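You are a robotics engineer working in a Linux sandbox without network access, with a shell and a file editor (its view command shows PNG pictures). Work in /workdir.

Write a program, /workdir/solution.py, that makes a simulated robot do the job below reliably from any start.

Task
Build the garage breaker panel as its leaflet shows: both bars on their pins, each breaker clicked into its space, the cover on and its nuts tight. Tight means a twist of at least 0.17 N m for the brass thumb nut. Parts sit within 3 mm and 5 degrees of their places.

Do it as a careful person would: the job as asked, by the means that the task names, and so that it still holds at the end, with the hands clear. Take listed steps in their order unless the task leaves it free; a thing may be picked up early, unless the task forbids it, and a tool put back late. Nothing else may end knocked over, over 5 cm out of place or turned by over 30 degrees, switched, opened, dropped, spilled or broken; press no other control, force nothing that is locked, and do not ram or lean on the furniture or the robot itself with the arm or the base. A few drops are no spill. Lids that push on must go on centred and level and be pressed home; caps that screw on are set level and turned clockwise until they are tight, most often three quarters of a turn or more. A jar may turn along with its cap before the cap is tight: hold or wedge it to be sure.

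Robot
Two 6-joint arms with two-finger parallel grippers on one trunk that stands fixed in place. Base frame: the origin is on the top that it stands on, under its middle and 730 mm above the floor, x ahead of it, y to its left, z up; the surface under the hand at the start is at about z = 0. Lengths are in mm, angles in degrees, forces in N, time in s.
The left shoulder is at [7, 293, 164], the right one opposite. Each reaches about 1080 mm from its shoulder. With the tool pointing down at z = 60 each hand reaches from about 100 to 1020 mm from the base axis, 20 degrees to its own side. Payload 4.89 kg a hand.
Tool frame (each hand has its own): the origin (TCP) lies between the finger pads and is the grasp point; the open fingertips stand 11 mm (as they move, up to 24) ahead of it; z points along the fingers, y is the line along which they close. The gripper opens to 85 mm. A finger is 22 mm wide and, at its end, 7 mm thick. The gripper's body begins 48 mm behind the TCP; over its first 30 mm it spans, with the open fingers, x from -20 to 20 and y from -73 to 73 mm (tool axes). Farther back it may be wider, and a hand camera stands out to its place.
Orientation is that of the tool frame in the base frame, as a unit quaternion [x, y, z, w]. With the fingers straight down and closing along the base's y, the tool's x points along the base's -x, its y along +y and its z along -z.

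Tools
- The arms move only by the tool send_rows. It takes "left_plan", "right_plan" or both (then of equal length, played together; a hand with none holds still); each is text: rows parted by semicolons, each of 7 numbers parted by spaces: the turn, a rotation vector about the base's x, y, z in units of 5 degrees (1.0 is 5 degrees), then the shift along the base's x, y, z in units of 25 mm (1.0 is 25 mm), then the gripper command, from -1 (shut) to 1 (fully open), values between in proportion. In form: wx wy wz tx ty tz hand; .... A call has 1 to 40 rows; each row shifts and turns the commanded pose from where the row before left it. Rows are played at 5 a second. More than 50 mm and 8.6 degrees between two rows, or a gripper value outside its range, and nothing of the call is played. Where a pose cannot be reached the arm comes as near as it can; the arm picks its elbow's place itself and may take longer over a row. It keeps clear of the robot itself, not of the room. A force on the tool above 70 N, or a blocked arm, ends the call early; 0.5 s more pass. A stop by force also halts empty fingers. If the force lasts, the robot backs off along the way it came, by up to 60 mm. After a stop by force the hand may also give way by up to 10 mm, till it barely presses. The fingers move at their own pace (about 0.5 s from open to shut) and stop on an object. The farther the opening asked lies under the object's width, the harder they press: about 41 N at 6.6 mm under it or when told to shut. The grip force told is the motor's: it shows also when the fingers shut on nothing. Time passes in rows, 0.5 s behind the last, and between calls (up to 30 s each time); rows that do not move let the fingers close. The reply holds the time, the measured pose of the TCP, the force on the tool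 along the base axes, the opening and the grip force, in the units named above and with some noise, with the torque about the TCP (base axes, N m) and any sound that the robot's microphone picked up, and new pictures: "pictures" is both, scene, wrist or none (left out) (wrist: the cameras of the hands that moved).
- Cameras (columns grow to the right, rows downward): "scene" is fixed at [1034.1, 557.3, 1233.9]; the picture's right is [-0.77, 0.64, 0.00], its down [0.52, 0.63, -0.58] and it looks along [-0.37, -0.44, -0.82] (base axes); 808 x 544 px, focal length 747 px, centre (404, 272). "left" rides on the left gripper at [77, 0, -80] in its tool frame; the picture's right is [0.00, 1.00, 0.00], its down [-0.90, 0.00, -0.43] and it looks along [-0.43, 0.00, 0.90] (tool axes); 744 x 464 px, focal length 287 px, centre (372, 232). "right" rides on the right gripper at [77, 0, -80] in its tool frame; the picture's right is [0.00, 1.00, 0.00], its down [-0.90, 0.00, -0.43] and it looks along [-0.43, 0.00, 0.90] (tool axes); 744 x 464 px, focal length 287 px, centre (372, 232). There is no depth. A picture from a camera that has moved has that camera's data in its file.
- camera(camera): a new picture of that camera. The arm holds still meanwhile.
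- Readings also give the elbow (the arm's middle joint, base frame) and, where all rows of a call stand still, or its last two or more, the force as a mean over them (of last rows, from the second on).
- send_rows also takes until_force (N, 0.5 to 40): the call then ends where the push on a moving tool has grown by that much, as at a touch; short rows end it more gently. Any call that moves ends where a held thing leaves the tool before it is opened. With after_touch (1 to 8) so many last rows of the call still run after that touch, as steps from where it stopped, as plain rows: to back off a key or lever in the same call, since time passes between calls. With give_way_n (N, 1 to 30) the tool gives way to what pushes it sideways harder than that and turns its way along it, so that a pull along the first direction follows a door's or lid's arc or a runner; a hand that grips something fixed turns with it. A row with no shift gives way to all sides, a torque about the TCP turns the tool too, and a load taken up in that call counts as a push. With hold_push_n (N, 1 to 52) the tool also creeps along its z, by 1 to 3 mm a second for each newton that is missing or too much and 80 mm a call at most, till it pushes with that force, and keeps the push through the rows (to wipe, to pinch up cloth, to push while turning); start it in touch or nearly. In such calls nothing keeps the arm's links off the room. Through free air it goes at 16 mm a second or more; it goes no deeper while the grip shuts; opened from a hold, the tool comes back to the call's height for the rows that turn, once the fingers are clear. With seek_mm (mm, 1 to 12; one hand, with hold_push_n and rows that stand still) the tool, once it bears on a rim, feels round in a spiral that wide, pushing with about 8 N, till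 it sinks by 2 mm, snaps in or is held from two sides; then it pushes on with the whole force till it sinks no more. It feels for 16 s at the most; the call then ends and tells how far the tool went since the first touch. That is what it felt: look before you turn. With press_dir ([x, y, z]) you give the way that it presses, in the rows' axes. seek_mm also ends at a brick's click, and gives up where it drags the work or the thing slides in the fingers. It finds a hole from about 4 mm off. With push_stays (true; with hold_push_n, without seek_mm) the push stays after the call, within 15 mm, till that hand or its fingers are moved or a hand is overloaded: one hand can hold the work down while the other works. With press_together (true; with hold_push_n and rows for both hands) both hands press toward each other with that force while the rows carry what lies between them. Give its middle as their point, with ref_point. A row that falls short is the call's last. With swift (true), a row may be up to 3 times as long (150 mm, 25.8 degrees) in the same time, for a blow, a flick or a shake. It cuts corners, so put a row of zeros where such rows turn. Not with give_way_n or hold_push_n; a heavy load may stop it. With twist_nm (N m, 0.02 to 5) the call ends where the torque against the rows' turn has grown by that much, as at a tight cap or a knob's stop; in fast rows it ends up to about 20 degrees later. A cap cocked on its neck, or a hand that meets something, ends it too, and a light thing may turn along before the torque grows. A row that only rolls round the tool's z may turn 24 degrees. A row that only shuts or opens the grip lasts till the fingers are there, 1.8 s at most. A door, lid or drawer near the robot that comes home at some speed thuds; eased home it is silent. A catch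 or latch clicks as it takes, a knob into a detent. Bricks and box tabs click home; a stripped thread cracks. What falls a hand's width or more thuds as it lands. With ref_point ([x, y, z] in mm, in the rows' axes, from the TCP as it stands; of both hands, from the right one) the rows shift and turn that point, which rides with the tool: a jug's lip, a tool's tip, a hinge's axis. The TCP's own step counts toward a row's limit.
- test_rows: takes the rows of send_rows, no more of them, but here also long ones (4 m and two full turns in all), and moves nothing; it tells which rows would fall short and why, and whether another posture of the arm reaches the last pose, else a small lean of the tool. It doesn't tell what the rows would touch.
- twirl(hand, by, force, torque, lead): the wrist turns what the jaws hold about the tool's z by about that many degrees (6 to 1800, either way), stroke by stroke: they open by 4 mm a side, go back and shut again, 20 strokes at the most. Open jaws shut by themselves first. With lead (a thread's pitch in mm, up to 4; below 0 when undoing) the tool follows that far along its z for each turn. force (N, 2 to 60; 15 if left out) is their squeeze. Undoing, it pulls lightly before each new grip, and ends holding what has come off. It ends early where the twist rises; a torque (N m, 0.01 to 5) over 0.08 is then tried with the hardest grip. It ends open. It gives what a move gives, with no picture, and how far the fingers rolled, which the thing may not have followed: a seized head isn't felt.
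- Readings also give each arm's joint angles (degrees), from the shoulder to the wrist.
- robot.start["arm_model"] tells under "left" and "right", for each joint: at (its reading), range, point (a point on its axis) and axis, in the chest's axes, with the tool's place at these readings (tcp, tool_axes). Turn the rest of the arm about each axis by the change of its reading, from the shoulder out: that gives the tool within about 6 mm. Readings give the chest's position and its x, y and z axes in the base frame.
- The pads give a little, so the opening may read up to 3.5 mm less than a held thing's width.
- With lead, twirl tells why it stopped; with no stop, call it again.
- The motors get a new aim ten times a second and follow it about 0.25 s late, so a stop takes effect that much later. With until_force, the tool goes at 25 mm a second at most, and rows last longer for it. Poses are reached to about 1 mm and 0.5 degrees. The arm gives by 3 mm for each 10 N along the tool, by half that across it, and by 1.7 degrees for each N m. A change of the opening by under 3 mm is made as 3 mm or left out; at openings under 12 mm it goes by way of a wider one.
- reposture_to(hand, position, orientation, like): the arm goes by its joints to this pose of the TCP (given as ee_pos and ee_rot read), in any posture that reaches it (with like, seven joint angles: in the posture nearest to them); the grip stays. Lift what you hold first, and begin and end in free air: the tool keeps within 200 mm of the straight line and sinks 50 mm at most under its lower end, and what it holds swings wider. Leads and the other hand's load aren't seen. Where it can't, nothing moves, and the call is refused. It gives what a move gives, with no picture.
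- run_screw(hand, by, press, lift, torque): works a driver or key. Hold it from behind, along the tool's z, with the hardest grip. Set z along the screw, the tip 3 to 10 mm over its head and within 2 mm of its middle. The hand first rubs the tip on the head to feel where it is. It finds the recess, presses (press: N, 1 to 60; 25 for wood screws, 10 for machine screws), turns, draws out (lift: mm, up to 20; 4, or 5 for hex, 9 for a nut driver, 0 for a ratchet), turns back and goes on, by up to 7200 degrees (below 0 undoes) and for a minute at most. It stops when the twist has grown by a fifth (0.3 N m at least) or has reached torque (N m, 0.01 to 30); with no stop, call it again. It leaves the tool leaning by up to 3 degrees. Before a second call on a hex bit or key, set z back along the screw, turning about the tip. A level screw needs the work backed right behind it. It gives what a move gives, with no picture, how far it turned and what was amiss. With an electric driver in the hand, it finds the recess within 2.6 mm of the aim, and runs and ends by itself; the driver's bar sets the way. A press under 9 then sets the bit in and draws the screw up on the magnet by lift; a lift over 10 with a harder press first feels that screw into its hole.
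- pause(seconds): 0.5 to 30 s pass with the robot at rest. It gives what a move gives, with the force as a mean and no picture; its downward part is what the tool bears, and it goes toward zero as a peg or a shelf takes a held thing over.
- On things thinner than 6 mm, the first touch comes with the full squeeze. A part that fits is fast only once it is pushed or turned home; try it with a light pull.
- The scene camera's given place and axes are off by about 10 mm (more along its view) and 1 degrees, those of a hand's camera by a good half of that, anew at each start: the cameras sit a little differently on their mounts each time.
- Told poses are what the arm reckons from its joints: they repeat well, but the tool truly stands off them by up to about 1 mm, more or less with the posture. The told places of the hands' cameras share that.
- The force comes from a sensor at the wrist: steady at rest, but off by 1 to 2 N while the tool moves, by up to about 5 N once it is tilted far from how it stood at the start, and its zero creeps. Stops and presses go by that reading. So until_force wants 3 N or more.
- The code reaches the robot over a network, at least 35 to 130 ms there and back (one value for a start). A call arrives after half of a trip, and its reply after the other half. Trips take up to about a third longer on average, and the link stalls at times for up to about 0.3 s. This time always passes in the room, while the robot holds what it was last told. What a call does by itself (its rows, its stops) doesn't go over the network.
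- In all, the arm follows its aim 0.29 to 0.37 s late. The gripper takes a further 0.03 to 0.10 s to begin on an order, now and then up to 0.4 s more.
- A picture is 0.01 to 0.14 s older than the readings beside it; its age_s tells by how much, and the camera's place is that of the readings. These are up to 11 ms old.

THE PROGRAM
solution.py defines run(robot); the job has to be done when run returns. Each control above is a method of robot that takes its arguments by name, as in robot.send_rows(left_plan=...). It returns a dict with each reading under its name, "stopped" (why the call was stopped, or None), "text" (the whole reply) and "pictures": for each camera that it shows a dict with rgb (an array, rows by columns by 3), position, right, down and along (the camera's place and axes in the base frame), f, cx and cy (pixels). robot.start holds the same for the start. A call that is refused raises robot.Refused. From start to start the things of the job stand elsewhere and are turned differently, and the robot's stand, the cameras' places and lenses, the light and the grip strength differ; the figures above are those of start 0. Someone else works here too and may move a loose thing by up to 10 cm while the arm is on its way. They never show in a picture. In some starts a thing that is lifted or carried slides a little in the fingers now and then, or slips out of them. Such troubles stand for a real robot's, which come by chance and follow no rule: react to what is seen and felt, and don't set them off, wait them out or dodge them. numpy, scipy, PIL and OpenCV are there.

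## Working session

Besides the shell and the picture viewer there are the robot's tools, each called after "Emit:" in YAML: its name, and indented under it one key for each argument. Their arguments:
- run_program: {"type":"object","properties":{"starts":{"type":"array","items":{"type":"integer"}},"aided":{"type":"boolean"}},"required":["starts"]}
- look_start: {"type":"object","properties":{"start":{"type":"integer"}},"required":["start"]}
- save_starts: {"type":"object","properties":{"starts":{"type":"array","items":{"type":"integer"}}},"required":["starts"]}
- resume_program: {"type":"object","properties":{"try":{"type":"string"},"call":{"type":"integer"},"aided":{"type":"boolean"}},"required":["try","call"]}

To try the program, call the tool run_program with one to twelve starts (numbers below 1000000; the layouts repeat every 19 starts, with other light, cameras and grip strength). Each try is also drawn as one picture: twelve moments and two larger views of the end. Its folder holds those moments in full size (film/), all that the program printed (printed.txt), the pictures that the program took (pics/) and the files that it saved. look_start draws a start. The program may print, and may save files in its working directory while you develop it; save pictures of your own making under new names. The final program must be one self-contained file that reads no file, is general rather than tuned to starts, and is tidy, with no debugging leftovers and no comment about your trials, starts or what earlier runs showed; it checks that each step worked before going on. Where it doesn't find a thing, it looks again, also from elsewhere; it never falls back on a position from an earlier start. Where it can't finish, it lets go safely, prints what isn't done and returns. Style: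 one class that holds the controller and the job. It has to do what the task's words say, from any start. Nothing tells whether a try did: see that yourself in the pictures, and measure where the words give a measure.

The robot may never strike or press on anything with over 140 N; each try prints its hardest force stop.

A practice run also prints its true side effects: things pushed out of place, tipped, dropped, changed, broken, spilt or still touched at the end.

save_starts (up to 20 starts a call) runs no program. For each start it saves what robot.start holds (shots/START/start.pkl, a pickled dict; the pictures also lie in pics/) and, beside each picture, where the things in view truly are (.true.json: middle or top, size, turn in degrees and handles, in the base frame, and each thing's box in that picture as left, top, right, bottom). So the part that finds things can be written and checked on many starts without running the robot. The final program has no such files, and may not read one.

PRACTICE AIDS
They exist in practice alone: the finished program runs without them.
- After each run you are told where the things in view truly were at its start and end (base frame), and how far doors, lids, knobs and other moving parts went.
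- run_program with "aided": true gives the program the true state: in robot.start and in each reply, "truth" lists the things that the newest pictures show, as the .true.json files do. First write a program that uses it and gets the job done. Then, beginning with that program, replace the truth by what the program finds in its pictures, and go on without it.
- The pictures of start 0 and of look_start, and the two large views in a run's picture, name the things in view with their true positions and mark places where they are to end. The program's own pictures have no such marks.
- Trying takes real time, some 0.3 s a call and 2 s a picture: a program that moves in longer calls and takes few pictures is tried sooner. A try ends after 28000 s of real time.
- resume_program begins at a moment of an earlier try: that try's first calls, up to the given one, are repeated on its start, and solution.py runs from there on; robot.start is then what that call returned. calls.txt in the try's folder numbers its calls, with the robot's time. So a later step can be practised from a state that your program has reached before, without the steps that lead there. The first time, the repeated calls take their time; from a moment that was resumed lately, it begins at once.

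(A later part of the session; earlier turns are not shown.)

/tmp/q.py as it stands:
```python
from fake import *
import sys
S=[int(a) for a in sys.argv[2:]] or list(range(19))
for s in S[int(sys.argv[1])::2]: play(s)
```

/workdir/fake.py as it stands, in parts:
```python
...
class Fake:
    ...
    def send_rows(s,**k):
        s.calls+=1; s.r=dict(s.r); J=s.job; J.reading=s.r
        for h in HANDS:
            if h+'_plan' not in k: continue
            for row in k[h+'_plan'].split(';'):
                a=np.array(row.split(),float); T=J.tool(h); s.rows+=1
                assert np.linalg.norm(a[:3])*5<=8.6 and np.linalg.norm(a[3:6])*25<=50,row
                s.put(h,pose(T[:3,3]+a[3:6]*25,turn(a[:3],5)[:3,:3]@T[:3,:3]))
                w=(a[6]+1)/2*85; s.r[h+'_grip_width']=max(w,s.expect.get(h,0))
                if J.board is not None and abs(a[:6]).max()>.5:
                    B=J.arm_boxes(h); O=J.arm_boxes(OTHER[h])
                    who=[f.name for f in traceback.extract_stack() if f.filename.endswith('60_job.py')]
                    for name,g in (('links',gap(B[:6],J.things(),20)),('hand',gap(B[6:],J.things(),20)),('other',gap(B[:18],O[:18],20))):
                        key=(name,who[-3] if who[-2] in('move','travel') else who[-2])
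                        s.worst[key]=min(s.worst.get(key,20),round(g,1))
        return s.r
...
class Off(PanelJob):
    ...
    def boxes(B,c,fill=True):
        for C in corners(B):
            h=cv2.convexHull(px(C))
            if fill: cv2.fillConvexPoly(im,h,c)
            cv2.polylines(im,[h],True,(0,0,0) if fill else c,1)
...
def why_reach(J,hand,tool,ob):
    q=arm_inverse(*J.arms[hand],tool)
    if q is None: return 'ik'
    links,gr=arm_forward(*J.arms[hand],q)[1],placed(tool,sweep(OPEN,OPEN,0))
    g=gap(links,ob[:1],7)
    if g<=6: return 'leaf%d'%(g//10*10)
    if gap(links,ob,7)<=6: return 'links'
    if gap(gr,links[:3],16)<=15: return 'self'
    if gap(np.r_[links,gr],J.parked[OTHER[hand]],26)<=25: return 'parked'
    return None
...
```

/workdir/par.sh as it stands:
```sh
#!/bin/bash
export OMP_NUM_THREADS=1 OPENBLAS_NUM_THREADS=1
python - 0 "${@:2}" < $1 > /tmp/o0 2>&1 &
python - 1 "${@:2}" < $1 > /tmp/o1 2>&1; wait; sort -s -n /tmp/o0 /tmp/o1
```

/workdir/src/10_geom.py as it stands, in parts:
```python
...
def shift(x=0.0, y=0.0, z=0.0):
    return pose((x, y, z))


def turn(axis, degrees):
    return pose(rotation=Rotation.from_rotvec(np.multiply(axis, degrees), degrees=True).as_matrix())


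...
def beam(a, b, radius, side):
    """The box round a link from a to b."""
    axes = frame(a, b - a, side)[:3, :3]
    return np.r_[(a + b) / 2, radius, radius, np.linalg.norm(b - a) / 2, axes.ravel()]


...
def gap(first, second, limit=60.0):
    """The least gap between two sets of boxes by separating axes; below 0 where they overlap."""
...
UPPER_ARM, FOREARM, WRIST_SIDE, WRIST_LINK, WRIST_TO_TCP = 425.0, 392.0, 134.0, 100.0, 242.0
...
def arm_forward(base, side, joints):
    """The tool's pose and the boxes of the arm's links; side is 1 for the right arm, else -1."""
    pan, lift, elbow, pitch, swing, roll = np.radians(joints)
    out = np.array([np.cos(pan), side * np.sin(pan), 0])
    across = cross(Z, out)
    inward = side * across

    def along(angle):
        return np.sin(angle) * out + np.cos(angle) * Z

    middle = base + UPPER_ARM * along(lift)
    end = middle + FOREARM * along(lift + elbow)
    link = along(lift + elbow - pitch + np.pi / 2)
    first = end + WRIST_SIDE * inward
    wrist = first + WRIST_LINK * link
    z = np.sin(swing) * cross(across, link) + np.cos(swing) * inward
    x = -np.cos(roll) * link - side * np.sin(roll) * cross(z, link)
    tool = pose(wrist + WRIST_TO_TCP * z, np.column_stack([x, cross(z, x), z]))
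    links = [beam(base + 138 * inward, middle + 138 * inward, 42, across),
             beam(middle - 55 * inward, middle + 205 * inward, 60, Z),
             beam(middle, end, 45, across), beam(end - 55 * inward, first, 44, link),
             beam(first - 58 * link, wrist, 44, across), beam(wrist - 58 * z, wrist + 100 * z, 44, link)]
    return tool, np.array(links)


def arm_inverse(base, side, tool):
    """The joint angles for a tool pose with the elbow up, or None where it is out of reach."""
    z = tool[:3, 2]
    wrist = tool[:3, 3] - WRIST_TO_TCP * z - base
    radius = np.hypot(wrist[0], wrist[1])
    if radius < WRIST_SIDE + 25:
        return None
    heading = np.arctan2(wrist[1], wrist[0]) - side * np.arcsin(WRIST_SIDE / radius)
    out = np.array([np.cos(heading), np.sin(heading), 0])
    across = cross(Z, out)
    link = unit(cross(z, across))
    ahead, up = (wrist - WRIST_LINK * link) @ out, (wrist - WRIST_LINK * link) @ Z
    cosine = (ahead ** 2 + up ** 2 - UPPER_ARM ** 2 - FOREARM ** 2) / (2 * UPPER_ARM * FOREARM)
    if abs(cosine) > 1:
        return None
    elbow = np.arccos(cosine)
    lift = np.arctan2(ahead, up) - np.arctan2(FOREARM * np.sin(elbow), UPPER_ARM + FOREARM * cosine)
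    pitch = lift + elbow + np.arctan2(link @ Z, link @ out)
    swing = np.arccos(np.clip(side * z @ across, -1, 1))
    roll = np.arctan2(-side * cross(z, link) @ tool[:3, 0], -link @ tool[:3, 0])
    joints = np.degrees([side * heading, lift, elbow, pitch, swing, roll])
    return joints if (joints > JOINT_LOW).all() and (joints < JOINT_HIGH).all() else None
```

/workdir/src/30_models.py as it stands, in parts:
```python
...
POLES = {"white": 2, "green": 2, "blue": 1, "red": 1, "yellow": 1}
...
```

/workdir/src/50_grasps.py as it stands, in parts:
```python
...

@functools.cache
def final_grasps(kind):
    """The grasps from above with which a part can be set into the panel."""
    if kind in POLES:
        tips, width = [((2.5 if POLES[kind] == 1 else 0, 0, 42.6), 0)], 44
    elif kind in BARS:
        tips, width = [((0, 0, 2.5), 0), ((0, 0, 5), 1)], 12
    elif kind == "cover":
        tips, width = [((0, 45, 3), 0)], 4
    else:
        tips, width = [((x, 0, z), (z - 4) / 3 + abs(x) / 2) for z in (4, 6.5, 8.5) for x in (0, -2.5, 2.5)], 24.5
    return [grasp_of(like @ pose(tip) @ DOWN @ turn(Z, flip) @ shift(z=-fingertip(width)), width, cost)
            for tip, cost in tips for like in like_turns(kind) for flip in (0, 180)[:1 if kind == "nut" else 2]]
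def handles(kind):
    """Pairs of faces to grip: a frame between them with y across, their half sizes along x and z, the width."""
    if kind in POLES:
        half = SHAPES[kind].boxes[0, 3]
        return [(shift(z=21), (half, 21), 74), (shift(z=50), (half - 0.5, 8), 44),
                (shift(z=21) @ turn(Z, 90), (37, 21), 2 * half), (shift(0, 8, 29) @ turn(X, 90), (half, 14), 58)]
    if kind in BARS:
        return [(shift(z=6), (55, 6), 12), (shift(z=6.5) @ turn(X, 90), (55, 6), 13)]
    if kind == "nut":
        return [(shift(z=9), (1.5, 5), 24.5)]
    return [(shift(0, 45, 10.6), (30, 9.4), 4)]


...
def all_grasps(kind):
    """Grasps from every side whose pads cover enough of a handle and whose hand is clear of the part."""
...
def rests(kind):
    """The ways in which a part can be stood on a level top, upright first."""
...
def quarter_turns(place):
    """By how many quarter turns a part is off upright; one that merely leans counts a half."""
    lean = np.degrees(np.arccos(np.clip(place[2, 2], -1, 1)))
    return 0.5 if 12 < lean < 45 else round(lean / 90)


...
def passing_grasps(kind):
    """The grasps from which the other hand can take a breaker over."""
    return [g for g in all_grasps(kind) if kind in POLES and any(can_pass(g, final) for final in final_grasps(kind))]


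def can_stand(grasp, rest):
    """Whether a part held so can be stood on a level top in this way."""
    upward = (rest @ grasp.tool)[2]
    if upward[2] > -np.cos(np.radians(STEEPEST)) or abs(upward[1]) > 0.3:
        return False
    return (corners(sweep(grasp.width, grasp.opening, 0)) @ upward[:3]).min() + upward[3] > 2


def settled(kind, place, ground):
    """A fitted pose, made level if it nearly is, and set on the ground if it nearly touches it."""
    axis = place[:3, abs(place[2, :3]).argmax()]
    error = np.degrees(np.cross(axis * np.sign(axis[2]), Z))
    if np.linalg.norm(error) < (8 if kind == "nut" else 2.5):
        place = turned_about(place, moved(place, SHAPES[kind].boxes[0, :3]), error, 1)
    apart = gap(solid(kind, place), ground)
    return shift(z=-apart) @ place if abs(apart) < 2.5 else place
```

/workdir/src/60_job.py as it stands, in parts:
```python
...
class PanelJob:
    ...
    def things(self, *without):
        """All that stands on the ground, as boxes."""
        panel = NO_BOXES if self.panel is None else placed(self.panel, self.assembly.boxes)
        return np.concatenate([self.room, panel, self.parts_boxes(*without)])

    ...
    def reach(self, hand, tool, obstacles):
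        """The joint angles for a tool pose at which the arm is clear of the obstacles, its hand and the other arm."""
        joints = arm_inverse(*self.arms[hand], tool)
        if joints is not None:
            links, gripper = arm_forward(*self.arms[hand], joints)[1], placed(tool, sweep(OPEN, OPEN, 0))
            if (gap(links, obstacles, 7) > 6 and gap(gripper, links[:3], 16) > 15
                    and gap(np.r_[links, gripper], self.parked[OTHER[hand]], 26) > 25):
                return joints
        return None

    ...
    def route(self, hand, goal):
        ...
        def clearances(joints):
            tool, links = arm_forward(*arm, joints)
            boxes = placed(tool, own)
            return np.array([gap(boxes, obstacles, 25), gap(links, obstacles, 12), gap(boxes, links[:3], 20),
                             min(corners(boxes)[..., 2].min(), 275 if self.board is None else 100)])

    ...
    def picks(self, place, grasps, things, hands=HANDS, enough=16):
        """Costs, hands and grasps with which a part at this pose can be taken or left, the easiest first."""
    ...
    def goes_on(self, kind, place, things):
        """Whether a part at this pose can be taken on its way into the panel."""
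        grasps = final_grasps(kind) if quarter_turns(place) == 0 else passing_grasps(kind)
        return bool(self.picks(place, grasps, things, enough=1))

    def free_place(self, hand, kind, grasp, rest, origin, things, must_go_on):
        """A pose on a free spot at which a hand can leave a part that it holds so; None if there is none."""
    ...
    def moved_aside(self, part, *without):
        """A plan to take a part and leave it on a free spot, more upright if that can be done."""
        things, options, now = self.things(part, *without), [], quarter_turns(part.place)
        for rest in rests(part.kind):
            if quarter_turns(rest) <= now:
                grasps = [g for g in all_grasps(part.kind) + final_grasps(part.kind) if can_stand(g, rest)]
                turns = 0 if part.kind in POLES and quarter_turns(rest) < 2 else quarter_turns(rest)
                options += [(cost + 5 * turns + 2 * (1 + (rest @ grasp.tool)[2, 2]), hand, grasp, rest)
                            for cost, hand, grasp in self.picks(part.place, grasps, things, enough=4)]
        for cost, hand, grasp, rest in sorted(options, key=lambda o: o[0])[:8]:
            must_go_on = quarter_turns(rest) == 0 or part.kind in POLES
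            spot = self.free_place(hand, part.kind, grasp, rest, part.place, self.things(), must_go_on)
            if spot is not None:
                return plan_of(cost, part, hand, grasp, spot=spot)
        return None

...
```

```bash
cd /workdir && python - <<'E'
def rep(a,b,n=1):
    global s
    assert s.count(a)>=1,a
    if n==1: assert s.count(a)==1,(s.count(a),a)
    s=s.replace(a,b)
p='/workdir/src/10_geom.py'; s=open(p).read()
rep("beam(base + 138 * inward, middle + 138 * inward, 42, across)","beam(base + 138 * inward, middle + 138 * inward, 47, across)")
rep('''def arm_inverse(''','''def arm_gap(links, boxes, limit):
    """The least gap between an arm's links and boxes. The upper arm is round, and thicker by the shoulder."""
    along = np.linspace(0, UPPER_ARM, 30)
    axis = links[0, :3] + (along[:, None] - UPPER_ARM / 2) * links[0, 8::3]
    local = np.einsum("ijk,jkl->ijl", axis[:, None] - boxes[:, :3], boxes[:, 6:].reshape(-1, 3, 3))
    apart = np.linalg.norm(np.maximum(abs(local) - boxes[:, 3:6], 0), axis=2).min(1, initial=1e3)
    return min(gap(links[1:], boxes, limit + 3) - 3, (apart - np.interp(along, (120, 190), (54, 47))).min())


def arm_inverse(''')
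open(p,'w').write(s)
p='/workdir/src/60_job.py'; s=open(p).read()
rep("if (gap(links, obstacles, 7) > 6 and","if (arm_gap(links, obstacles, 4) > 3 and")
rep("gap(links, obstacles, 12), gap(boxes","arm_gap(links, obstacles, 9), gap(boxes")
rep('''        grasps = final_grasps(kind) if quarter_turns(place) == 0 else passing_grasps(kind)
        return bool(self.picks(place, grasps, things, enough=1))''','''        return bool(self.picks(place, onward_grasps(kind, quarter_turns(place)), things, enough=1))''')
rep('''            must_go_on = quarter_turns(rest) == 0 or part.kind in POLES
            spot = self.free_place(hand, part.kind, grasp, rest, part.place, self.things(), must_go_on)''','''            spot = self.free_place(hand, part.kind, grasp, rest, part.place, self.things(), True)''')
open(p,'w').write(s)
p='/workdir/src/50_grasps.py'; s=open(p).read()
rep("return [(shift(z=9), (1.5, 5), 24.5)]","return [(shift(z=9), (1.5, 5), 24.5), (shift(z=7) @ turn(X, 90), (4.5, 4.5), 14)]")
rep('''def settled(''','''@functools.cache
def onward_grasps(kind, turns):
    """The grasps that bring a part, off upright by so many quarter turns, nearer to its seat."""
    if turns == 0:
        return final_grasps(kind)
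    if kind in POLES and turns <= 1:
        return passing_grasps(kind)
    better = [rest for rest in rests(kind) if quarter_turns(rest) < turns]
    return [g for g in all_grasps(kind) if any(can_stand(g, rest) for rest in better)]


def settled(''')
open(p,'w').write(s)
p='/workdir/fake.py'; s=open(p).read()
rep("('links',gap(B[:6],J.things(),20))","('links',arm_gap(B[:6],J.things(),20))")
rep("g=gap(links,ob[:1],7)\n    if g<=6","g=arm_gap(links,ob[:1],7)\n    if g<=3")
rep("if gap(links,ob,7)<=6: return 'links'","if arm_gap(links,ob,7)<=3: return 'links'")
rep("key=(name,who[-3] if who[-2] in('move','travel') else who[-2])","key=(name,'>'.join(w for w in who[-4:-1] if w not in('move','advance')))")
open(p,'w').write(s)
E
cp plan_test.txt /tmp/q.py && time ./par.sh /tmp/q.py 1 4 6 7 8 11 12 14 18 15 5 2 | sed 's/[a-z]*:[rl]H\? t[0-9]* c[0-4] [0-3]s; //g' | cut -c1-700
```

```text
Still running in the background as job /tmp/bash_jobs.1000/13ad1ea5c285 (pid 5286).
```

```bash
ls /tmp/bash_jobs.1000/13ad1ea5c285; cat /tmp/bash_jobs.1000/13ad1ea5c285/rc 2>/dev/null; tail -50 /tmp/o0; tail -50 /tmp/o1; ps aux | grep python | head
```

```text
pid
rc
stderr
stdout
waiter
0
1 FAIL no red part can be taken 20s rows 1433 calls 160 pics 41 sil:r t0 c1 0s; cop:rA t0 c6 1s; cop:r t0 c1 0s; whi:rH t16 c5 4s; blu:r t0 c1 0s; red:rH t0 c1 3s; blu:rH t0 c1 2s; yel:rH t2 c3 2s; gre:r t0 c1 0s; red:rH t0 c4 1s; blu:rH t0 c1 0s {}
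6 FAIL no nut part can be taken 384s rows 2351 calls 263 pics 67 sil:l t0 c1 0s; cop:l t0 c1 0s; whi:lH t5 c2 0s; blu:lH t0 c1 1s; red:l t0 c1 0s; blu:lH t0 c1 1s; yel:lA t3 c3 1s; yel:lH t0 c1 0s; gre:lH t0 c1 2s; red:rH t0 c1 0s; blu:lH t0 c1 0s; red:lH t15 c3 0s; blu:lH t0 c2 0s; cov:r t0 c1 0s; nut:l t0 c1 0s; nut:r t0 c1 0s; nut:rA t15 c2 185s; nut:r t0 c1 0s {}
8 OK 27s rows 2316 calls 270 pics 69 sil:r t0 c1 0s; cop:r t0 c1 0s; whi:rH t0 c1 0s; blu:rH t0 c1 1s; red:r t0 c1 0s; blu:rH t0 c2 1s; yel:rH t3 c2 0s; gre:r t0 c1 0s; red:rH t0 c1 0s; blu:rH t14 c2 1s; red:rH t2 c3 0s; blu:rH t24 c4 1s; cov:l t0 c1 0s; nut:r t0 c1 1s; nut:r t0 c2 1s; nut:rA t9 c3 4s; nut:r t0 c1 1s; nut:rA t45 c6 4s; nut:l t0 c1 0s {('hand', 'lift'): -0.6}
12 FAIL no nut part can be taken 39s rows 2474 calls 279 pics 72 sil:r t0 c1 0s; cop:r t0 c1 0s; whi:rH t0 c1 0s; blu:r t0 c1 0s; red:rH t0 c1 1s; blu:rH t0 c1 0s; yel:rH t0 c1 0s; gre:rH t13 c2 0s; red:rH t0 c1 1s; blu:rH t4 c2 0s; red:rH t53 c5 1s; blu:rA t17 c4 1s; blu:rH t0 c1 0s; cov:l t0 c1 0s; nut:r t0 c1 1s; nut:lA t15 c3 8s; nut:l t0 c1 1s; nut:lA t30 c4 7s; nut:l t0 c1 0s {('links', 'set_down>back_off'): -11.1, ('links', 'set_down>close_looks>travel'): 2.7}
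18 FAIL no nut part can be taken 457s rows 2276 calls 266 pics 70 sil:r t0 c1 0s; cop:r t0 c2 0s; whi:rH t0 c1 0s; blu:r t0 c1 0s; red:r t0 c1 0s; blu:lH t0 c1 0s; yel:rH t0 c2 0s; gre:rH t0 c1 0s; red:rH t15 c3 1s; blu:rH t0 c1 0s; red:rA t13 c3 1s; red:r t0 c1 0s; blu:rH t30 c6 0s; cov:l t0 c1 0s; nut:r t0 c1 0s; nut:l t0 c1 0s; nut:rA t15 c9 170s; nut:rA t45 c5 139s; nut:l t0 c1 0s {}
5 OK 16s rows 2281 calls 266 pics 69 sil:r t0 c1 0s; cop:r t0 c1 0s; whi:rH t0 c1 0s; blu:r t0 c1 0s; red:rH t0 c1 0s; blu:rH t0 c1 0s; yel:rH t26 c3 0s; gre:r t0 c1 0s; red:rH t0 c1 0s; blu:lH t0 c2 0s; red:rA t16 c4 1s; red:rH t0 c1 0s; blu:rH t3 c2 0s; cov:l t0 c1 0s; nut:l t0 c1 0s; nut:l t0 c1 0s; nut:l t0 c1 0s; nut:lA t9 c3 0s; nut:l t0 c1 0s {('links', 'set_down>back_off'): -6.8}
4 FAIL no yellow part can be taken 18s rows 761 calls 84 pics 21 sil:r t0 c1 0s; cop:r t0 c1 0s; whi:lH t45 c5 4s; blu:r t0 c1 0s; red:lH t0 c2 3s; blu:rH t15 c3 3s {}
7 FAIL no nut part can be taken 25s rows 2223 calls 259 pics 70 sil:r t0 c1 0s; cop:r t0 c1 0s; whi:r t0 c1 0s; blu:rH t0 c1 1s; red:r t0 c1 0s; blu:rH t0 c1 1s; yel:rA t15 c3 1s; yel:r t0 c1 0s; gre:rH t0 c1 2s; red:rH t0 c1 0s; blu:lH t0 c2 0s; red:rH t13 c2 0s; blu:rA t18 c4 1s; blu:rH t0 c1 0s; cov:l t0 c1 0s; nut:l t0 c1 0s; nut:l t0 c1 0s; nut:rA t34 c3 4s; nut:r t0 c1 0s {('links', 'set_down>back_off'): -5.2}
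11 OK 43s rows 2643 calls 306 pics 80 sil:r t0 c1 0s; cop:r t0 c1 0s; whi:rH t0 c1 0s; blu:r t0 c1 0s; red:rH t14 c3 1s; blu:rH t0 c1 0s; yel:rH t0 c1 0s; gre:rH t0 c1 0s; red:rH t0 c1 1s; blu:rH t0 c2 0s; red:rA t20 c4 1s; red:rH t0 c1 0s; blu:rH t18 c2 0s; cov:l t0 c1 0s; nut:r t0 c1 1s; nut:l t0 c1 1s; nut:lA t30 c4 13s; nut:r t0 c1 0s; nut:rA t15 c8 9s; nut:rA t45 c5 2s; nut:l t0 c1 0s {}
14 FAIL no red part can be taken 18s rows 1765 calls 196 pics 52 sil:r t0 c1 0s; cop:rA t0 c3 1s; cop:r t0 c2 0s; whi:rH t0 c3 0s; blu:rH t0 c1 1s; red:rH t0 c1 1s; blu:rH t0 c1 1s; yel:rA t18 c4 1s; yel:rH t0 c1 0s; gre:r t0 c1 0s; red:rA t6 c3 2s; red:rH t0 c1 0s; blu:rH t0 c1 1s {}
15 FAIL loop 43s rows 3194 calls 387 pics 116 sil:r t0 c1 0s; cop:r t0 c1 0s; whi:rH t0 c1 0s; blu:r t0 c1 0s; red:rH t0 c1 0s; blu:rH t17 c2 1s; yel:rH t20 c3 0s; gre:r t0 c1 0s; red:rH t13 c2 0s; blu:rH t14 c3 0s; red:rH t2 c2 0s; blu:lH t0 c4 0s; cov:l t0 c1 0s; nut:r t0 c1 0s; nut:l t0 c1 0s; nut:l t0 c1 0s; nut:lA t15 c8 3s; nut:lA t0 c6 2s; nut:lA t0 c6 2s; nut:lA t0 c6 2s; nut:lA t0 c6 2s; nut:lA t0 c6 2s; nut:lA t0 c6 2s; nut:lA t0 c6 2s; nut:lA t0 c6 2s; nut:lA t0 c6 2s; nut:lA t0 c6 2s; nut:lA t0 c6 2s {}
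2 FAIL no nut part can be taken 20s rows 2204 calls 251 pics 62 sil:r t0 c4 0s; cop:r t0 c1 0s; whi:rH t0 c1 0s; blu:rH t0 c1 1s; red:r t0 c1 0s; blu:rH t0 c2 1s; yel:rH t15 c1 0s; gre:rH t1 c1 0s; red:rH t0 c1 0s; blu:rH t0 c2 0s; red:rH t0 c2 0s; blu:rH t0 c1 0s; cov:l t0 c1 0s; nut:r t0 c1 1s; nut:r t0 c2 1s; nut:rA t15 c3 3s; nut:r t0 c1 0s {}
agent     5429  0.0  0.0   4320  2644 ?        S    22:30   0:00 grep python
```

```bash
cd /workdir && wc -l src/* && cat src/10_geom* src/20_view* src/30_models*
```

```text
  216 src/10_geom.py
  140 src/20_view.py
  164 src/30_models.py
   74 src/40_fit.py
  299 src/45_find.py
  155 src/50_grasps.py
  698 src/60_job.py
 1746 total
"""Builds the garage breaker panel of the leaflet: bars, breakers, cover, thumb nuts."""
import functools
import itertools
from types import SimpleNamespace

import cv2
import numpy as np
from scipy import ndimage
from scipy.optimize import least_squares
from scipy.spatial.transform import Rotation

HANDS = ("left", "right")
OTHER = {"left": "right", "right": "left"}
X, Y, Z = np.eye(3)
BOARD = 12.0


# ---------------------------------------------------------------- poses and boxes
# A pose is a 4 x 4 matrix in mm. A box is a row: centre (3), half sizes (3), axes (9).

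def pose(position=(0, 0, 0), rotation=np.eye(3)):
    result = np.eye(4)
    result[:3, :3], result[:3, 3] = rotation, position
    return result


def shift(x=0.0, y=0.0, z=0.0):
    return pose((x, y, z))


def turn(axis, degrees):
    return pose(rotation=Rotation.from_rotvec(np.multiply(axis, degrees), degrees=True).as_matrix())


def unit(vectors):
    return vectors / np.maximum(np.linalg.norm(vectors, axis=-1, keepdims=True), 1e-9)


def cross(a, b):
    return a[..., [1, 2, 0]] * b[..., [2, 0, 1]] - a[..., [2, 0, 1]] * b[..., [1, 2, 0]]


def frame(position, z, y):
    """The pose with this z axis whose y axis lies nearest to y."""
    z = unit(np.asarray(z, float))
    x = unit(cross(np.asarray(y), z))
    return pose(position, np.column_stack([x, cross(z, x), z]))


def inverse(p):
    return pose(-p[:3, :3].T @ p[:3, 3], p[:3, :3].T)


def moved(p, points):
    return np.asarray(points, float) @ p[:3, :3].T + p[:3, 3]


def turned_about(p, point, axis, degrees):
    return pose(point) @ turn(axis, degrees) @ pose(-np.asarray(point)) @ p


def difference(a, b):
    """Shift (mm) and rotation vector (degrees) that lead from pose a to pose b."""
    return b[:3, 3] - a[:3, 3], Rotation.from_matrix(b[:3, :3] @ a[:3, :3].T).as_rotvec(degrees=True)


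def distance(a, b):
    return tuple(float(np.linalg.norm(part)) for part in difference(a, b))


def line(a, b, step=48.0, angle=8.3):
    """Poses along the straight way from a to b, without a."""
    way, rotation = difference(a, b)
    count = int(max(1, np.ceil(np.linalg.norm(way) / step), np.ceil(np.linalg.norm(rotation) / angle)))
    return [pose(a[:3, 3] + way * k / count, turn(rotation, k / count)[:3, :3] @ a[:3, :3])
            for k in range(1, count + 1)]


def box(x0, x1, y0, y1, z0, z1):
    low, high = np.array([x0, y0, z0], float), np.array([x1, y1, z1], float)
    return np.r_[(low + high) / 2, abs(high - low) / 2, np.eye(3).ravel()]


def beam(a, b, radius, side):
    """The box round a link from a to b."""
    axes = frame(a, b - a, side)[:3, :3]
    return np.r_[(a + b) / 2, radius, radius, np.linalg.norm(b - a) / 2, axes.ravel()]


def placed(p, boxes):
    axes = p[:3, :3] @ boxes[:, 6:].reshape(-1, 3, 3)
    return np.c_[moved(p, boxes[:, :3]), boxes[:, 3:6], axes.reshape(-1, 9)]


def gap(first, second, limit=60.0):
    """The least gap between two sets of boxes by separating axes; below 0 where they overlap."""
    if not len(first) or not len(second):
        return limit
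    offset = first[:, None, :3] - second[None, :, :3]
    local = np.einsum("ijk,jkl->ijl", offset, second[:, 6:].reshape(-1, 3, 3))
    rough = (abs(local) - second[:, 3:6]).max(2) - np.linalg.norm(first[:, 3:6], axis=1)[:, None]
    i, j = np.nonzero(rough < limit)
    if not len(i):
        return limit
    a, b = (s[:, 6:].reshape(-1, 3, 3).transpose(0, 2, 1) for s in (first[i], second[j]))
    axes = np.concatenate([a, b, unit(cross(a[:, :, None], b[:, None]).reshape(-1, 9, 3) + 1e-7)], 1)
    apart = abs(axes @ offset[i, j][..., None])
    apart -= abs(axes @ a.transpose(0, 2, 1)) @ first[i, 3:6, None]
    apart -= abs(axes @ b.transpose(0, 2, 1)) @ second[j, 3:6, None]
    return min(limit, float(apart.max(1).min()))


def inside(points, boxes, margin=0.0):
    """Which of the points lie in one of the boxes."""
    result = np.zeros(points.shape[:-1], bool)
    for b in boxes:
        result |= (abs((points - b[:3]) @ b[6:].reshape(3, 3)) < b[3:6] + margin).all(-1)
    return result


def hidden(eye, points, boxes, slack=0.6):
    """Which of the points have one of the boxes between them and the eye."""
    if not len(boxes) or not len(points):
        return np.zeros(len(points), bool)
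    axes, rays = boxes[:, 6:].reshape(-1, 3, 3).transpose(2, 0, 1), points - eye
    step = 1 / (axes @ rays.T + 1e-9)
    middle, half = (axes * (boxes[:, :3] - eye)).sum(2)[..., None] * step, abs((boxes.T[3:6, :, None] - 0.05) * step)
    enter, leave = (middle - half).max(0), (middle + half).min(0)
    return ((enter < leave) & (leave > 0) & (enter < 1 - slack / np.linalg.norm(rays, axis=1))).any(0)


# ---------------------------------------------------------------- the robot's shape

DOWN = turn(Y, 180)
CAMERA_MOUNT = frame((77, 0, -80), (-0.4297, 0, 0.903), (-0.903, 0, -0.4297))
UPPER_ARM, FOREARM, WRIST_SIDE, WRIST_LINK, WRIST_TO_TCP = 425.0, 392.0, 134.0, 100.0, 242.0
JOINT_LOW = np.array([-165, -90, 12, -60, 22, -171.0])
JOINT_HIGH = np.array([165, 105, 158, 265, 158, 171.0])
OPEN = 85.0


def fingertip(width):
    """How far the fingertips stand ahead of the TCP at this opening."""
    return np.sqrt(57.1 ** 2 - (width / 2 - 4.9) ** 2) - 32.8


def gripper_boxes(width):
    """Pads, their brackets, knuckles, links, body and camera in the tool frame."""
    tip, half = fingertip(width), width / 2
    boxes = []
    for wide, inner, outer, back, front in ((11, 0, 7, 37.5, 0), (7.5, 7, 13, 45, 4), (14, 0, 32, 60, 39)):
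        boxes += [box(-wide, wide, s * (half + inner), s * (half + outer), tip - back, tip - front)
                  for s in (-1, 1)]
    reach = max(half + 32, 62)
    camera = placed(CAMERA_MOUNT, box(-24, 24, -24, 24, -28, 1)[None])[0]
    return np.array(boxes + [box(-20, 20, -reach, reach, -100, -45), box(-38, 38, -38, 38, -150, -78),
                             box(30, 75, -12, 12, -135, -100), camera])


def arm_forward(base, side, joints):
    """The tool's pose and the boxes of the arm's links; side is 1 for the right arm, else -1."""
    pan, lift, elbow, pitch, swing, roll = np.radians(joints)
    out = np.array([np.cos(pan), side * np.sin(pan), 0])
    across = cross(Z, out)
    inward = side * across

    def along(angle):
        return np.sin(angle) * out + np.cos(angle) * Z

    middle = base + UPPER_ARM * along(lift)
    end = middle + FOREARM * along(lift + elbow)
    link = along(lift + elbow - pitch + np.pi / 2)
    first = end + WRIST_SIDE * inward
    wrist = first + WRIST_LINK * link
    z = np.sin(swing) * cross(across, link) + np.cos(swing) * inward
    x = -np.cos(roll) * link - side * np.sin(roll) * cross(z, link)
    tool = pose(wrist + WRIST_TO_TCP * z, np.column_stack([x, cross(z, x), z]))
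    links = [beam(base + 138 * inward, middle + 138 * inward, 47, across),
             beam(middle - 55 * inward, middle + 205 * inward, 60, Z),
             beam(middle, end, 45, across), beam(end - 55 * inward, first, 44, link),
             beam(first - 58 * link, wrist, 44, across), beam(wrist - 58 * z, wrist + 100 * z, 44, link)]
    return tool, np.array(links)


def arm_gap(links, boxes, limit):
    """The least gap between an arm's links and boxes. The upper arm is round, and thicker by the shoulder."""
    along = np.linspace(0, UPPER_ARM, 30)
    axis = links[0, :3] + (along[:, None] - UPPER_ARM / 2) * links[0, 8::3]
    local = np.einsum("ijk,jkl->ijl", axis[:, None] - boxes[:, :3], boxes[:, 6:].reshape(-1, 3, 3))
    apart = np.linalg.norm(np.maximum(abs(local) - boxes[:, 3:6], 0), axis=2).min(1, initial=1e3)
    return min(gap(links[1:], boxes, limit + 3) - 3, (apart - np.interp(along, (120, 190), (54, 47))).min())


def arm_inverse(base, side, tool):
    """The joint angles for a tool pose with the elbow up, or None where it is out of reach."""
    z = tool[:3, 2]
    wrist = tool[:3, 3] - WRIST_TO_TCP * z - base
    radius = np.hypot(wrist[0], wrist[1])
    if radius < WRIST_SIDE + 25:
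        return None
    heading = np.arctan2(wrist[1], wrist[0]) - side * np.arcsin(WRIST_SIDE / radius)
    out = np.array([np.cos(heading), np.sin(heading), 0])
    across = cross(Z, out)
    link = unit(cross(z, across))
    ahead, up = (wrist - WRIST_LINK * link) @ out, (wrist - WRIST_LINK * link) @ Z
    cosine = (ahead ** 2 + up ** 2 - UPPER_ARM ** 2 - FOREARM ** 2) / (2 * UPPER_ARM * FOREARM)
    if abs(cosine) > 1:
        return None
    elbow = np.arccos(cosine)
    lift = np.arctan2(ahead, up) - np.arctan2(FOREARM * np.sin(elbow), UPPER_ARM + FOREARM * cosine)
    pitch = lift + elbow + np.arctan2(link @ Z, link @ out)
    swing = np.arccos(np.clip(side * z @ across, -1, 1))
    roll = np.arctan2(-side * cross(z, link) @ tool[:3, 0], -link @ tool[:3, 0])
    joints = np.degrees([side * heading, lift, elbow, pitch, swing, roll])
    return joints if (joints > JOINT_LOW).all() and (joints < JOINT_HIGH).all() else None



# ---------------------------------------------------------------- pictures

CORNERS = np.array(list(itertools.product((-1, 1), repeat=3)))


def corners(boxes):
    axes = boxes[:, 6:].reshape(-1, 3, 3)
    return boxes[:, None, :3] + (CORNERS * boxes[:, None, 3:6]) @ axes.transpose(0, 2, 1)


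def take_view(picture, hand, robot_boxes, mount=np.eye(4)):
    """A hand camera's picture with its told pose and the robot's parts that may block it."""
    axes = Rotation.from_matrix(np.array([picture[k] for k in ("right", "down", "along")]).T).as_matrix()
    view = SimpleNamespace(hand=hand, rgb=np.array(picture["rgb"], np.uint8), f=picture["f"],
                           centre=np.array([picture["cx"], picture["cy"]]) - 0.5,
                           told=pose(picture["position"], axes))
    view.smooth = cv2.GaussianBlur(view.rgb.astype(np.float32), (0, 0), 0.6)
    view.robot = robot_boxes[(moved(inverse(view.told), corners(robot_boxes))[..., 2] > 25).all(1)]
    mount_view(view, mount)
    return view


def mount_view(view, mount):
    """Corrects the camera's pose, masks the robot, and takes the wood's tone as the colour standard."""
    view.camera, view.maps = view.told @ mount, {}
    view.free = np.ones(view.rgb.shape[:2], np.uint8)
    for outline in project(view, corners(view.robot)):
        cv2.fillConvexPoly(view.free, cv2.convexHull(outline.astype(np.int32)), 0)
    every = tones(view.smooth[::4, ::4][view.free[::4, ::4] > 0])
    every = every[every[:, 2] > 3.9]
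    view.wood = np.array([0.24, -0.38, 4.8])
    for reach in (0.3, 0.2, 0.12, 0.1):
        near = np.linalg.norm(every[:, :2] - view.wood[:2], axis=1) < reach
        if near.sum() > 200:
            view.wood = np.median(every[near], axis=0)


def project(view, points):
    local = (points - view.camera[:3, 3]) @ view.camera[:3, :3]
    return local[..., :2] * view.f / np.maximum(local[..., 2:], 1.0) + view.centre


def camera_rays(view, pixels):
    return unit(np.c_[(pixels - view.centre) / view.f, np.ones(len(pixels))])


def within(view, pixels, border=3):
    return ((pixels > border) & (pixels < np.array(view.free.shape[::-1]) - 1 - border)).all(-1)


def sample(image, pixels):
    """The image at a table of pixels, interpolated."""
    return cv2.remap(image, pixels.astype(np.float32), None, cv2.INTER_LINEAR)


def tones(rgb):
    """Red and blue against green, and the brightness, as logarithms."""
    r, g, b = np.moveaxis(np.log(rgb + 6), -1, 0)
    return np.stack([r - g, b - g, g], -1)


# Each hue is a stretch in the plane of the first two tones, reckoned from the wood's.
HUES = {"wood": (-0.02, 0.04, 0.08, -0.12), "grey": (-0.22, 0.36, -0.14, 0.22),
        "brass": (0.03, -0.36, 0.2, -0.85), "yellow": (-0.15, -0.5, 0.0, -1.4),
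        "copper": (0.3, -0.18, 0.85, -0.65), "red": (0.65, 0.2, 1.1, 0.05),
        "green": (-0.6, -0.08, -1.0, -0.22), "blue": (-0.5, 0.65, -0.95, 0.85)}


def hue_tables():
    grid = np.moveaxis(np.mgrid[-100:100, -100:100] / 50, 0, -1)
    weights = {}
    for name, ends in HUES.items():
        start, way = np.array(ends[:2]), np.subtract(ends[2:], ends[:2])
        nearest = start + np.clip((grid - start) @ way / (way @ way), 0, 1)[..., None] * way
        weights[name] = np.exp(-np.linalg.norm(grid - nearest, axis=-1) / 0.04)
    tables = {name: weight / sum(weights.values()) for name, weight in weights.items()}
    tables.update(dark=tables["grey"], white=tables["grey"], silver=tables["grey"], thing=1 - tables["wood"],
                  brass=tables["brass"] + 0.7 * tables["yellow"], yellow=tables["yellow"] + 0.7 * tables["brass"],
                  glossy=0.45 + 0.55 * (tables["brass"] + 0.7 * tables["yellow"]), any=np.ones(grid.shape[:2]))
    return {name: table.astype(np.float32) for name, table in tables.items()}


HUE_TABLES = hue_tables()
BRIGHTNESS = {"dark": (-9, -0.45), "white": (-0.3, 9), "silver": (-0.65, 9)}


def likeness(view, rgb, paint):
    """How well colours seen in a view suit a paint, from 0 to 1."""
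    tone = tones(rgb) - view.wood
    cell = np.clip(tone[..., :2] * 50 + 100.5, 0, 199).astype(int)
    result = HUE_TABLES[paint][cell[..., 0], cell[..., 1]]
    if paint == "dark":
        result = np.maximum(result, np.clip((-0.95 - tone[..., 2]) * 4, 0, 1) * (tone[..., 0] < 0.3))
    if paint in BRIGHTNESS:
        low, high = BRIGHTNESS[paint]
        result = result * np.clip(0.5 + np.minimum(tone[..., 2] - low, high - tone[..., 2]) * 3, 0, 1)
    return result


def small_move(values):
    return pose(values[:3], Rotation.from_rotvec(values[3:], degrees=True).as_matrix())


def calibrate(views):
    """How each camera sits on its mount: the rays to like features have to meet, most on the bench."""
    sift = cv2.SIFT_create(1200, contrastThreshold=0.012, enable_precise_upscale=True)
    found = [sift.detectAndCompute(cv2.cvtColor(v.rgb, cv2.COLOR_RGB2GRAY), v.free) for v in views]
    rays = [camera_rays(v, cv2.KeyPoint_convert(keys)) for v, (keys, _) in zip(views, found)]
    pairs = []
    for i, j in itertools.combinations(range(len(views)), 2):
        if np.linalg.norm(views[i].told[:3, 3] - views[j].told[:3, 3]) > 60:
            matches = cv2.BFMatcher().knnMatch(found[i][1], found[j][1], k=2)
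            pairs += [(i, j, *rays[i][a.queryIdx], *rays[j][a.trainIdx])
                      for a, b in matches if a.distance < 0.7 * b.distance]
    pairs = np.array(pairs)

    def meeting(values):
        mounts = dict(zip(HANDS, map(small_move, values.reshape(2, 6))))
        cameras = np.array([v.told @ mounts[v.hand] for v in views])
        first, second = cameras[pairs[:, 0].astype(int)], cameras[pairs[:, 1].astype(int)]
        a = np.einsum("nij,nj->ni", first[:, :3, :3], pairs[:, 2:5])
        b = np.einsum("nij,nj->ni", second[:, :3, :3], pairs[:, 5:8])
        between, normal = second[:, :3, 3] - first[:, :3, 3], np.cross(a, b)
        sine = np.linalg.norm(normal, axis=1) + 1e-6
        depth = (np.cross(between, b) * normal).sum(1) / sine ** 2
        return (between * normal).sum(1) / sine, first[:, 2, 3] + depth * a[:, 2], sine

    def errors(values, levels):
        miss, height, sine = meeting(values)
        off = np.where(height < BOARD / 2, height, height - BOARD) * sine
        return np.r_[miss, off * levels, values * np.tile([0.15, 0.15, 0.15, 1.2, 1.2, 1.2], 2)]

    values = np.zeros(12)
    miss, height, _ = meeting(values)
    pairs = pairs[(abs(miss) < 25) & (height > -40) & (height < 120)]
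    for scale, levels in ((4, 0), (1.5, 0), (0.7, 0), (1, 0.5), (0.6, 0.7)):
        values = least_squares(errors, values, args=(levels,), loss="cauchy", f_scale=scale, max_nfev=15).x
    return dict(zip(HANDS, map(small_move, values.reshape(2, 6))))


# ---------------------------------------------------------------- the parts' shapes
# An edge sample is a row: point, direction, the two faces' normals, the way out from its rounded edge.

PITCH, SEAT, BAR_SEAT, RIM, NUT_SEAT, STUD_TOP = 19.6, 10.0, 30.0, 53.0, 54.3, 70.0
PINS = [(x, y) for y in (60, -60) for x in (-45, 45)]
STUDS = [(x, y) for y in (68, -68) for x in (-133, 133)]


def rectangle(x0, x1, y0, y1):
    return np.array([(x0, y0), (x1, y0), (x1, y1), (x0, y1)], float)


def circle(radius, x=0, y=0, count=20):
    angles = np.arange(count) * 2 * np.pi / count
    return np.c_[np.cos(angles), np.sin(angles)] * radius * (1 + 3.3 / count ** 2) + (x, y)


def edge_samples(a, b, first, second, out, step):
    count = max(1, round(np.linalg.norm(b - a) / step))
    return [np.r_[a + (b - a) * (k + 0.5) / count, unit(b - a), first, second, out] for k in range(count)]


def prism(outline, low, high, step=4.0):
    rows = []
    normals = unit(np.cross(np.c_[np.roll(outline, -1, 0) - outline, 0 * outline[:, 0]], Z))
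    for k, (a, b) in enumerate(zip(outline, np.roll(outline, -1, 0))):
        side, before = normals[k], normals[k - 1]
        rows += edge_samples(np.r_[a, low], np.r_[a, high], side, before, side + before, step)
        for z, face in ((low, -Z), (high, Z)):
            rows += edge_samples(np.r_[a, z], np.r_[b, z], side, face, side + face, step)
    return rows


def mark(outline, z, face=Z, hole=False, step=4.0):
    """The border of a patch or a hole in a level face."""
    rows = []
    for a, b in zip(outline, np.roll(outline, -1, 0)):
        out = np.cross(np.r_[b - a, 0], Z) * (-1 if hole else 1)
        rows += edge_samples(np.r_[a, z], np.r_[b, z], face, -face, out, step)
    return rows


def block(*limits, step=4.0):
    return prism(rectangle(*limits[:4]), *limits[4:], step)


def lattice(*limits, counts):
    axes = [np.linspace(low, high, n) for low, high, n in zip(limits[::2], limits[1::2], counts)]
    return np.stack(np.meshgrid(*axes), -1).reshape(-1, 3)


def faces(limits, step):
    """Points on a block's faces, each with its normal."""
    rows, spans = [], np.reshape(limits, (3, 2)).astype(float)
    for axis, end in itertools.product(range(3), range(2)):
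        within_face = spans + (2.5, -2.5)
        within_face[axis] = spans[axis, end]
        points = lattice(*within_face.ravel(), counts=1 + np.ceil(np.diff(within_face)[:, 0] / step).astype(int))
        rows += [np.r_[point, np.eye(3)[axis] * (2 * end - 1)] for point in points]
    return np.array(rows)


def shape(boxes, edges, skin=(), creases=False, rounding=0.01):
    """A part's model: solid boxes, edge samples by the paint inside them, surface points by their paint."""
    boxes = np.array([box(*b) if len(b) == 6 else b for b in boxes])
    samples = np.concatenate([rows for _, rows in edges])
    samples[:, 12:] = rounding * unit(samples[:, 12:])
    return SimpleNamespace(boxes=boxes, creases=creases, edges=samples,
                           paints=np.concatenate([[paint] * len(rows) for paint, rows in edges]),
                           skin={paint: rows[~inside(rows[:, :3] + 0.5 * rows[:, 3:], boxes)] for paint, rows in skin})


def joined(pieces):
    """One model of several, each with its pose."""
    edges = []
    for model, place in pieces:
        rows = model.edges.reshape(-1, 5, 3) @ place[:3, :3].T
        rows[:, 0] += place[:3, 3]
        edges.append(rows.reshape(-1, 15))
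    return SimpleNamespace(boxes=np.concatenate([placed(place, model.boxes) for model, place in pieces]),
                           edges=np.concatenate(edges), paints=np.concatenate([model.paints for model, _ in pieces]),
                           creases=False, skin={})


def breaker_shape(colour, poles):
    half = (poles * PITCH - 0.6) / 2
    body, cap = (-half, half, -37, 37, 0, 42), (0.5 - half, half - 0.5, -22, 22, 42, 58)
    toggle = (4.7 - half, half - 4.7, -15, -7.5, 58, 66)
    cap_top = mark(rectangle(*toggle[:4]), 58, hole=True)
    return shape([body, cap, toggle], [("dark", block(*body) + block(*toggle, step=2.5)),
                                       (colour, block(*cap, step=3) + cap_top)],
                 [("dark", faces(body, 12)), (colour, faces(cap, 7))], rounding=0.35)


def bar_shape(metal):
    body = (-60, 60, -6, 6, 0, 12)
    holes = sum((mark(circle(3.2, x, count=8), z, face, hole=True)
                 for x in (-45, 45) for z, face in ((12, Z), (0, -Z))), [])
    screws = sum((mark(circle(2.8, x, count=8), 13) for x in range(-30, 31, 10)), [])
    top = [row for row in block(*body, step=3) if row[2] == 12]
    rest = [row for row in block(*body, step=3) if row[2] < 12]
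    return shape([body], [(metal, top + holes), ("any", rest + screws)], [(metal, faces(body, 7))], creases=True)


def nut_shape():
    solids = [placed(turn(Z, angle), box(-11.2, 11.2, -4.6, 4.6, 4, 14)[None])[0] for angle in range(0, 180, 45)]
    edges = prism(circle(12.5), 4, 14, 3) + prism(circle(6, count=14), 0, 4, 2)
    edges += mark(circle(3.1, count=24), 14, hole=True) + mark(circle(3.1, count=24), 0, -Z, hole=True)
    skin = [(x * r, y * r, z, *normal) for x, y in circle(1, count=10)
            for r, z, normal in ((8, 14, Z), (9, 4, -Z), (12, 9, (x, y, 0)))]
    return shape(solids + [(-5, 5, -5, 5, 0, 4)], [("glossy", edges)], [("brass", np.array(skin))],
                 creases=True, rounding=0.2)


def cover_shape():
    tabs = [(-30, 30, y - 2, y + 2, 1.3, 20) for y in (-45, 45)]
    plate = [(-150, 150, 23, 85, 0, 1.3), (-150, 150, -85, -23, 0, 1.3),
             (-150, -118, -23, 23, 0, 1.3), (118, 150, -23, 23, 0, 1.3)]
    edges = block(-150, 150, -85, 85, 0, 1.3, step=8) + mark(rectangle(-118, 118, -23, 23), 1.3, hole=True, step=8)
    edges += sum((mark(circle(4, x, y, 10), 1.3, hole=True) for x, y in STUDS), [])
    return shape(plate + tabs, [("silver", edges), ("any", block(*tabs[0]) + block(*tabs[1]))],
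                 [("silver", np.concatenate([faces(strip, 25) for strip in plate[:2]]))])


def panel_shape():
    walls = [(-150, 150, 83, 85, 0, 51.5), (-150, 150, -85, -83, 0, 51.5),
             (-150, -148, -85, 85, 0, 51.5), (148, 150, -85, 85, 0, 51.5), (-150, 150, -85, 85, 0, 2)]
    pan = [(-120.6, 120.6, -43, 43, 2, 9), (-120.6, 120.6, 38.5, 43, 9, 18), (-120.6, 120.6, -43, -38.5, 9, 18)]
    posts = [(x - r, x + r, y - r, y + r, low, high)
             for x, y in STUDS for r, low, high in ((6, 2, RIM), (2.7, RIM, STUD_TOP))]
    pins = [(x - r, x + r, y - r, y + r, low, high)
            for x, y in PINS for r, low, high in ((4.5, 2, BAR_SEAT), (2.5, BAR_SEAT, 42))]
    stabs = [(x - 0.8, x + 0.8, 12, 28, 9, 21) for x in (np.arange(12) - 5.5) * PITCH]
    dark = [row for row in block(-120.6, 120.6, -43, 43, 2, 18, step=7) if abs(row[1]) > 38.5]
    dark += [row for row in block(-120.6, 120.6, -38, 38, 2, 9) if abs(row[4]) > 0.5 and row[2] > 5]
    dark += sum((prism(circle(5.5, x, y, 12), 2, BAR_SEAT, 6) for x, y in PINS), [])
    return shape(walls + pan + posts + pins + stabs,
                 [("grey", block(-150, 150, -85, 85, 0, 51.5, step=6)), ("dark", dark),
                  ("copper", mark(rectangle(-117.6, 117.6, 12, 28), 9.5, step=6))])


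def stud_shape():
    length = STUD_TOP - NUT_SEAT
    return shape([(-2, 2, -2, 2, 0, length)], [("any", prism(circle(3, count=16), 0, length, 1))])


def leaflet_shape():
    """The sheet leans back over its prop; its printed face looks along -y."""
    sheet = shape([(-212, 212, 0, 300, -4, 0)], [("white", mark(rectangle(-212, 212, 0, 300), 0, step=12))])
    return joined([(sheet, shift(z=4) @ turn(X, 60))])


def board_shape():
    slab = (-419, 419, -169, 169, 0, BOARD)
    return shape([slab], [("wood", block(*slab, step=12))], creases=True)


POLES = {"white": 2, "green": 2, "blue": 1, "red": 1, "yellow": 1}
BARS = {"silver": 60, "copper": -60}
SHAPES = {**{colour: breaker_shape(colour, poles) for colour, poles in POLES.items()},
          **{metal: bar_shape(metal) for metal in BARS}, "nut": nut_shape(), "cover": cover_shape(),
          "panel": panel_shape(), "stud": stud_shape(), "leaflet": leaflet_shape(), "board": board_shape()}
```

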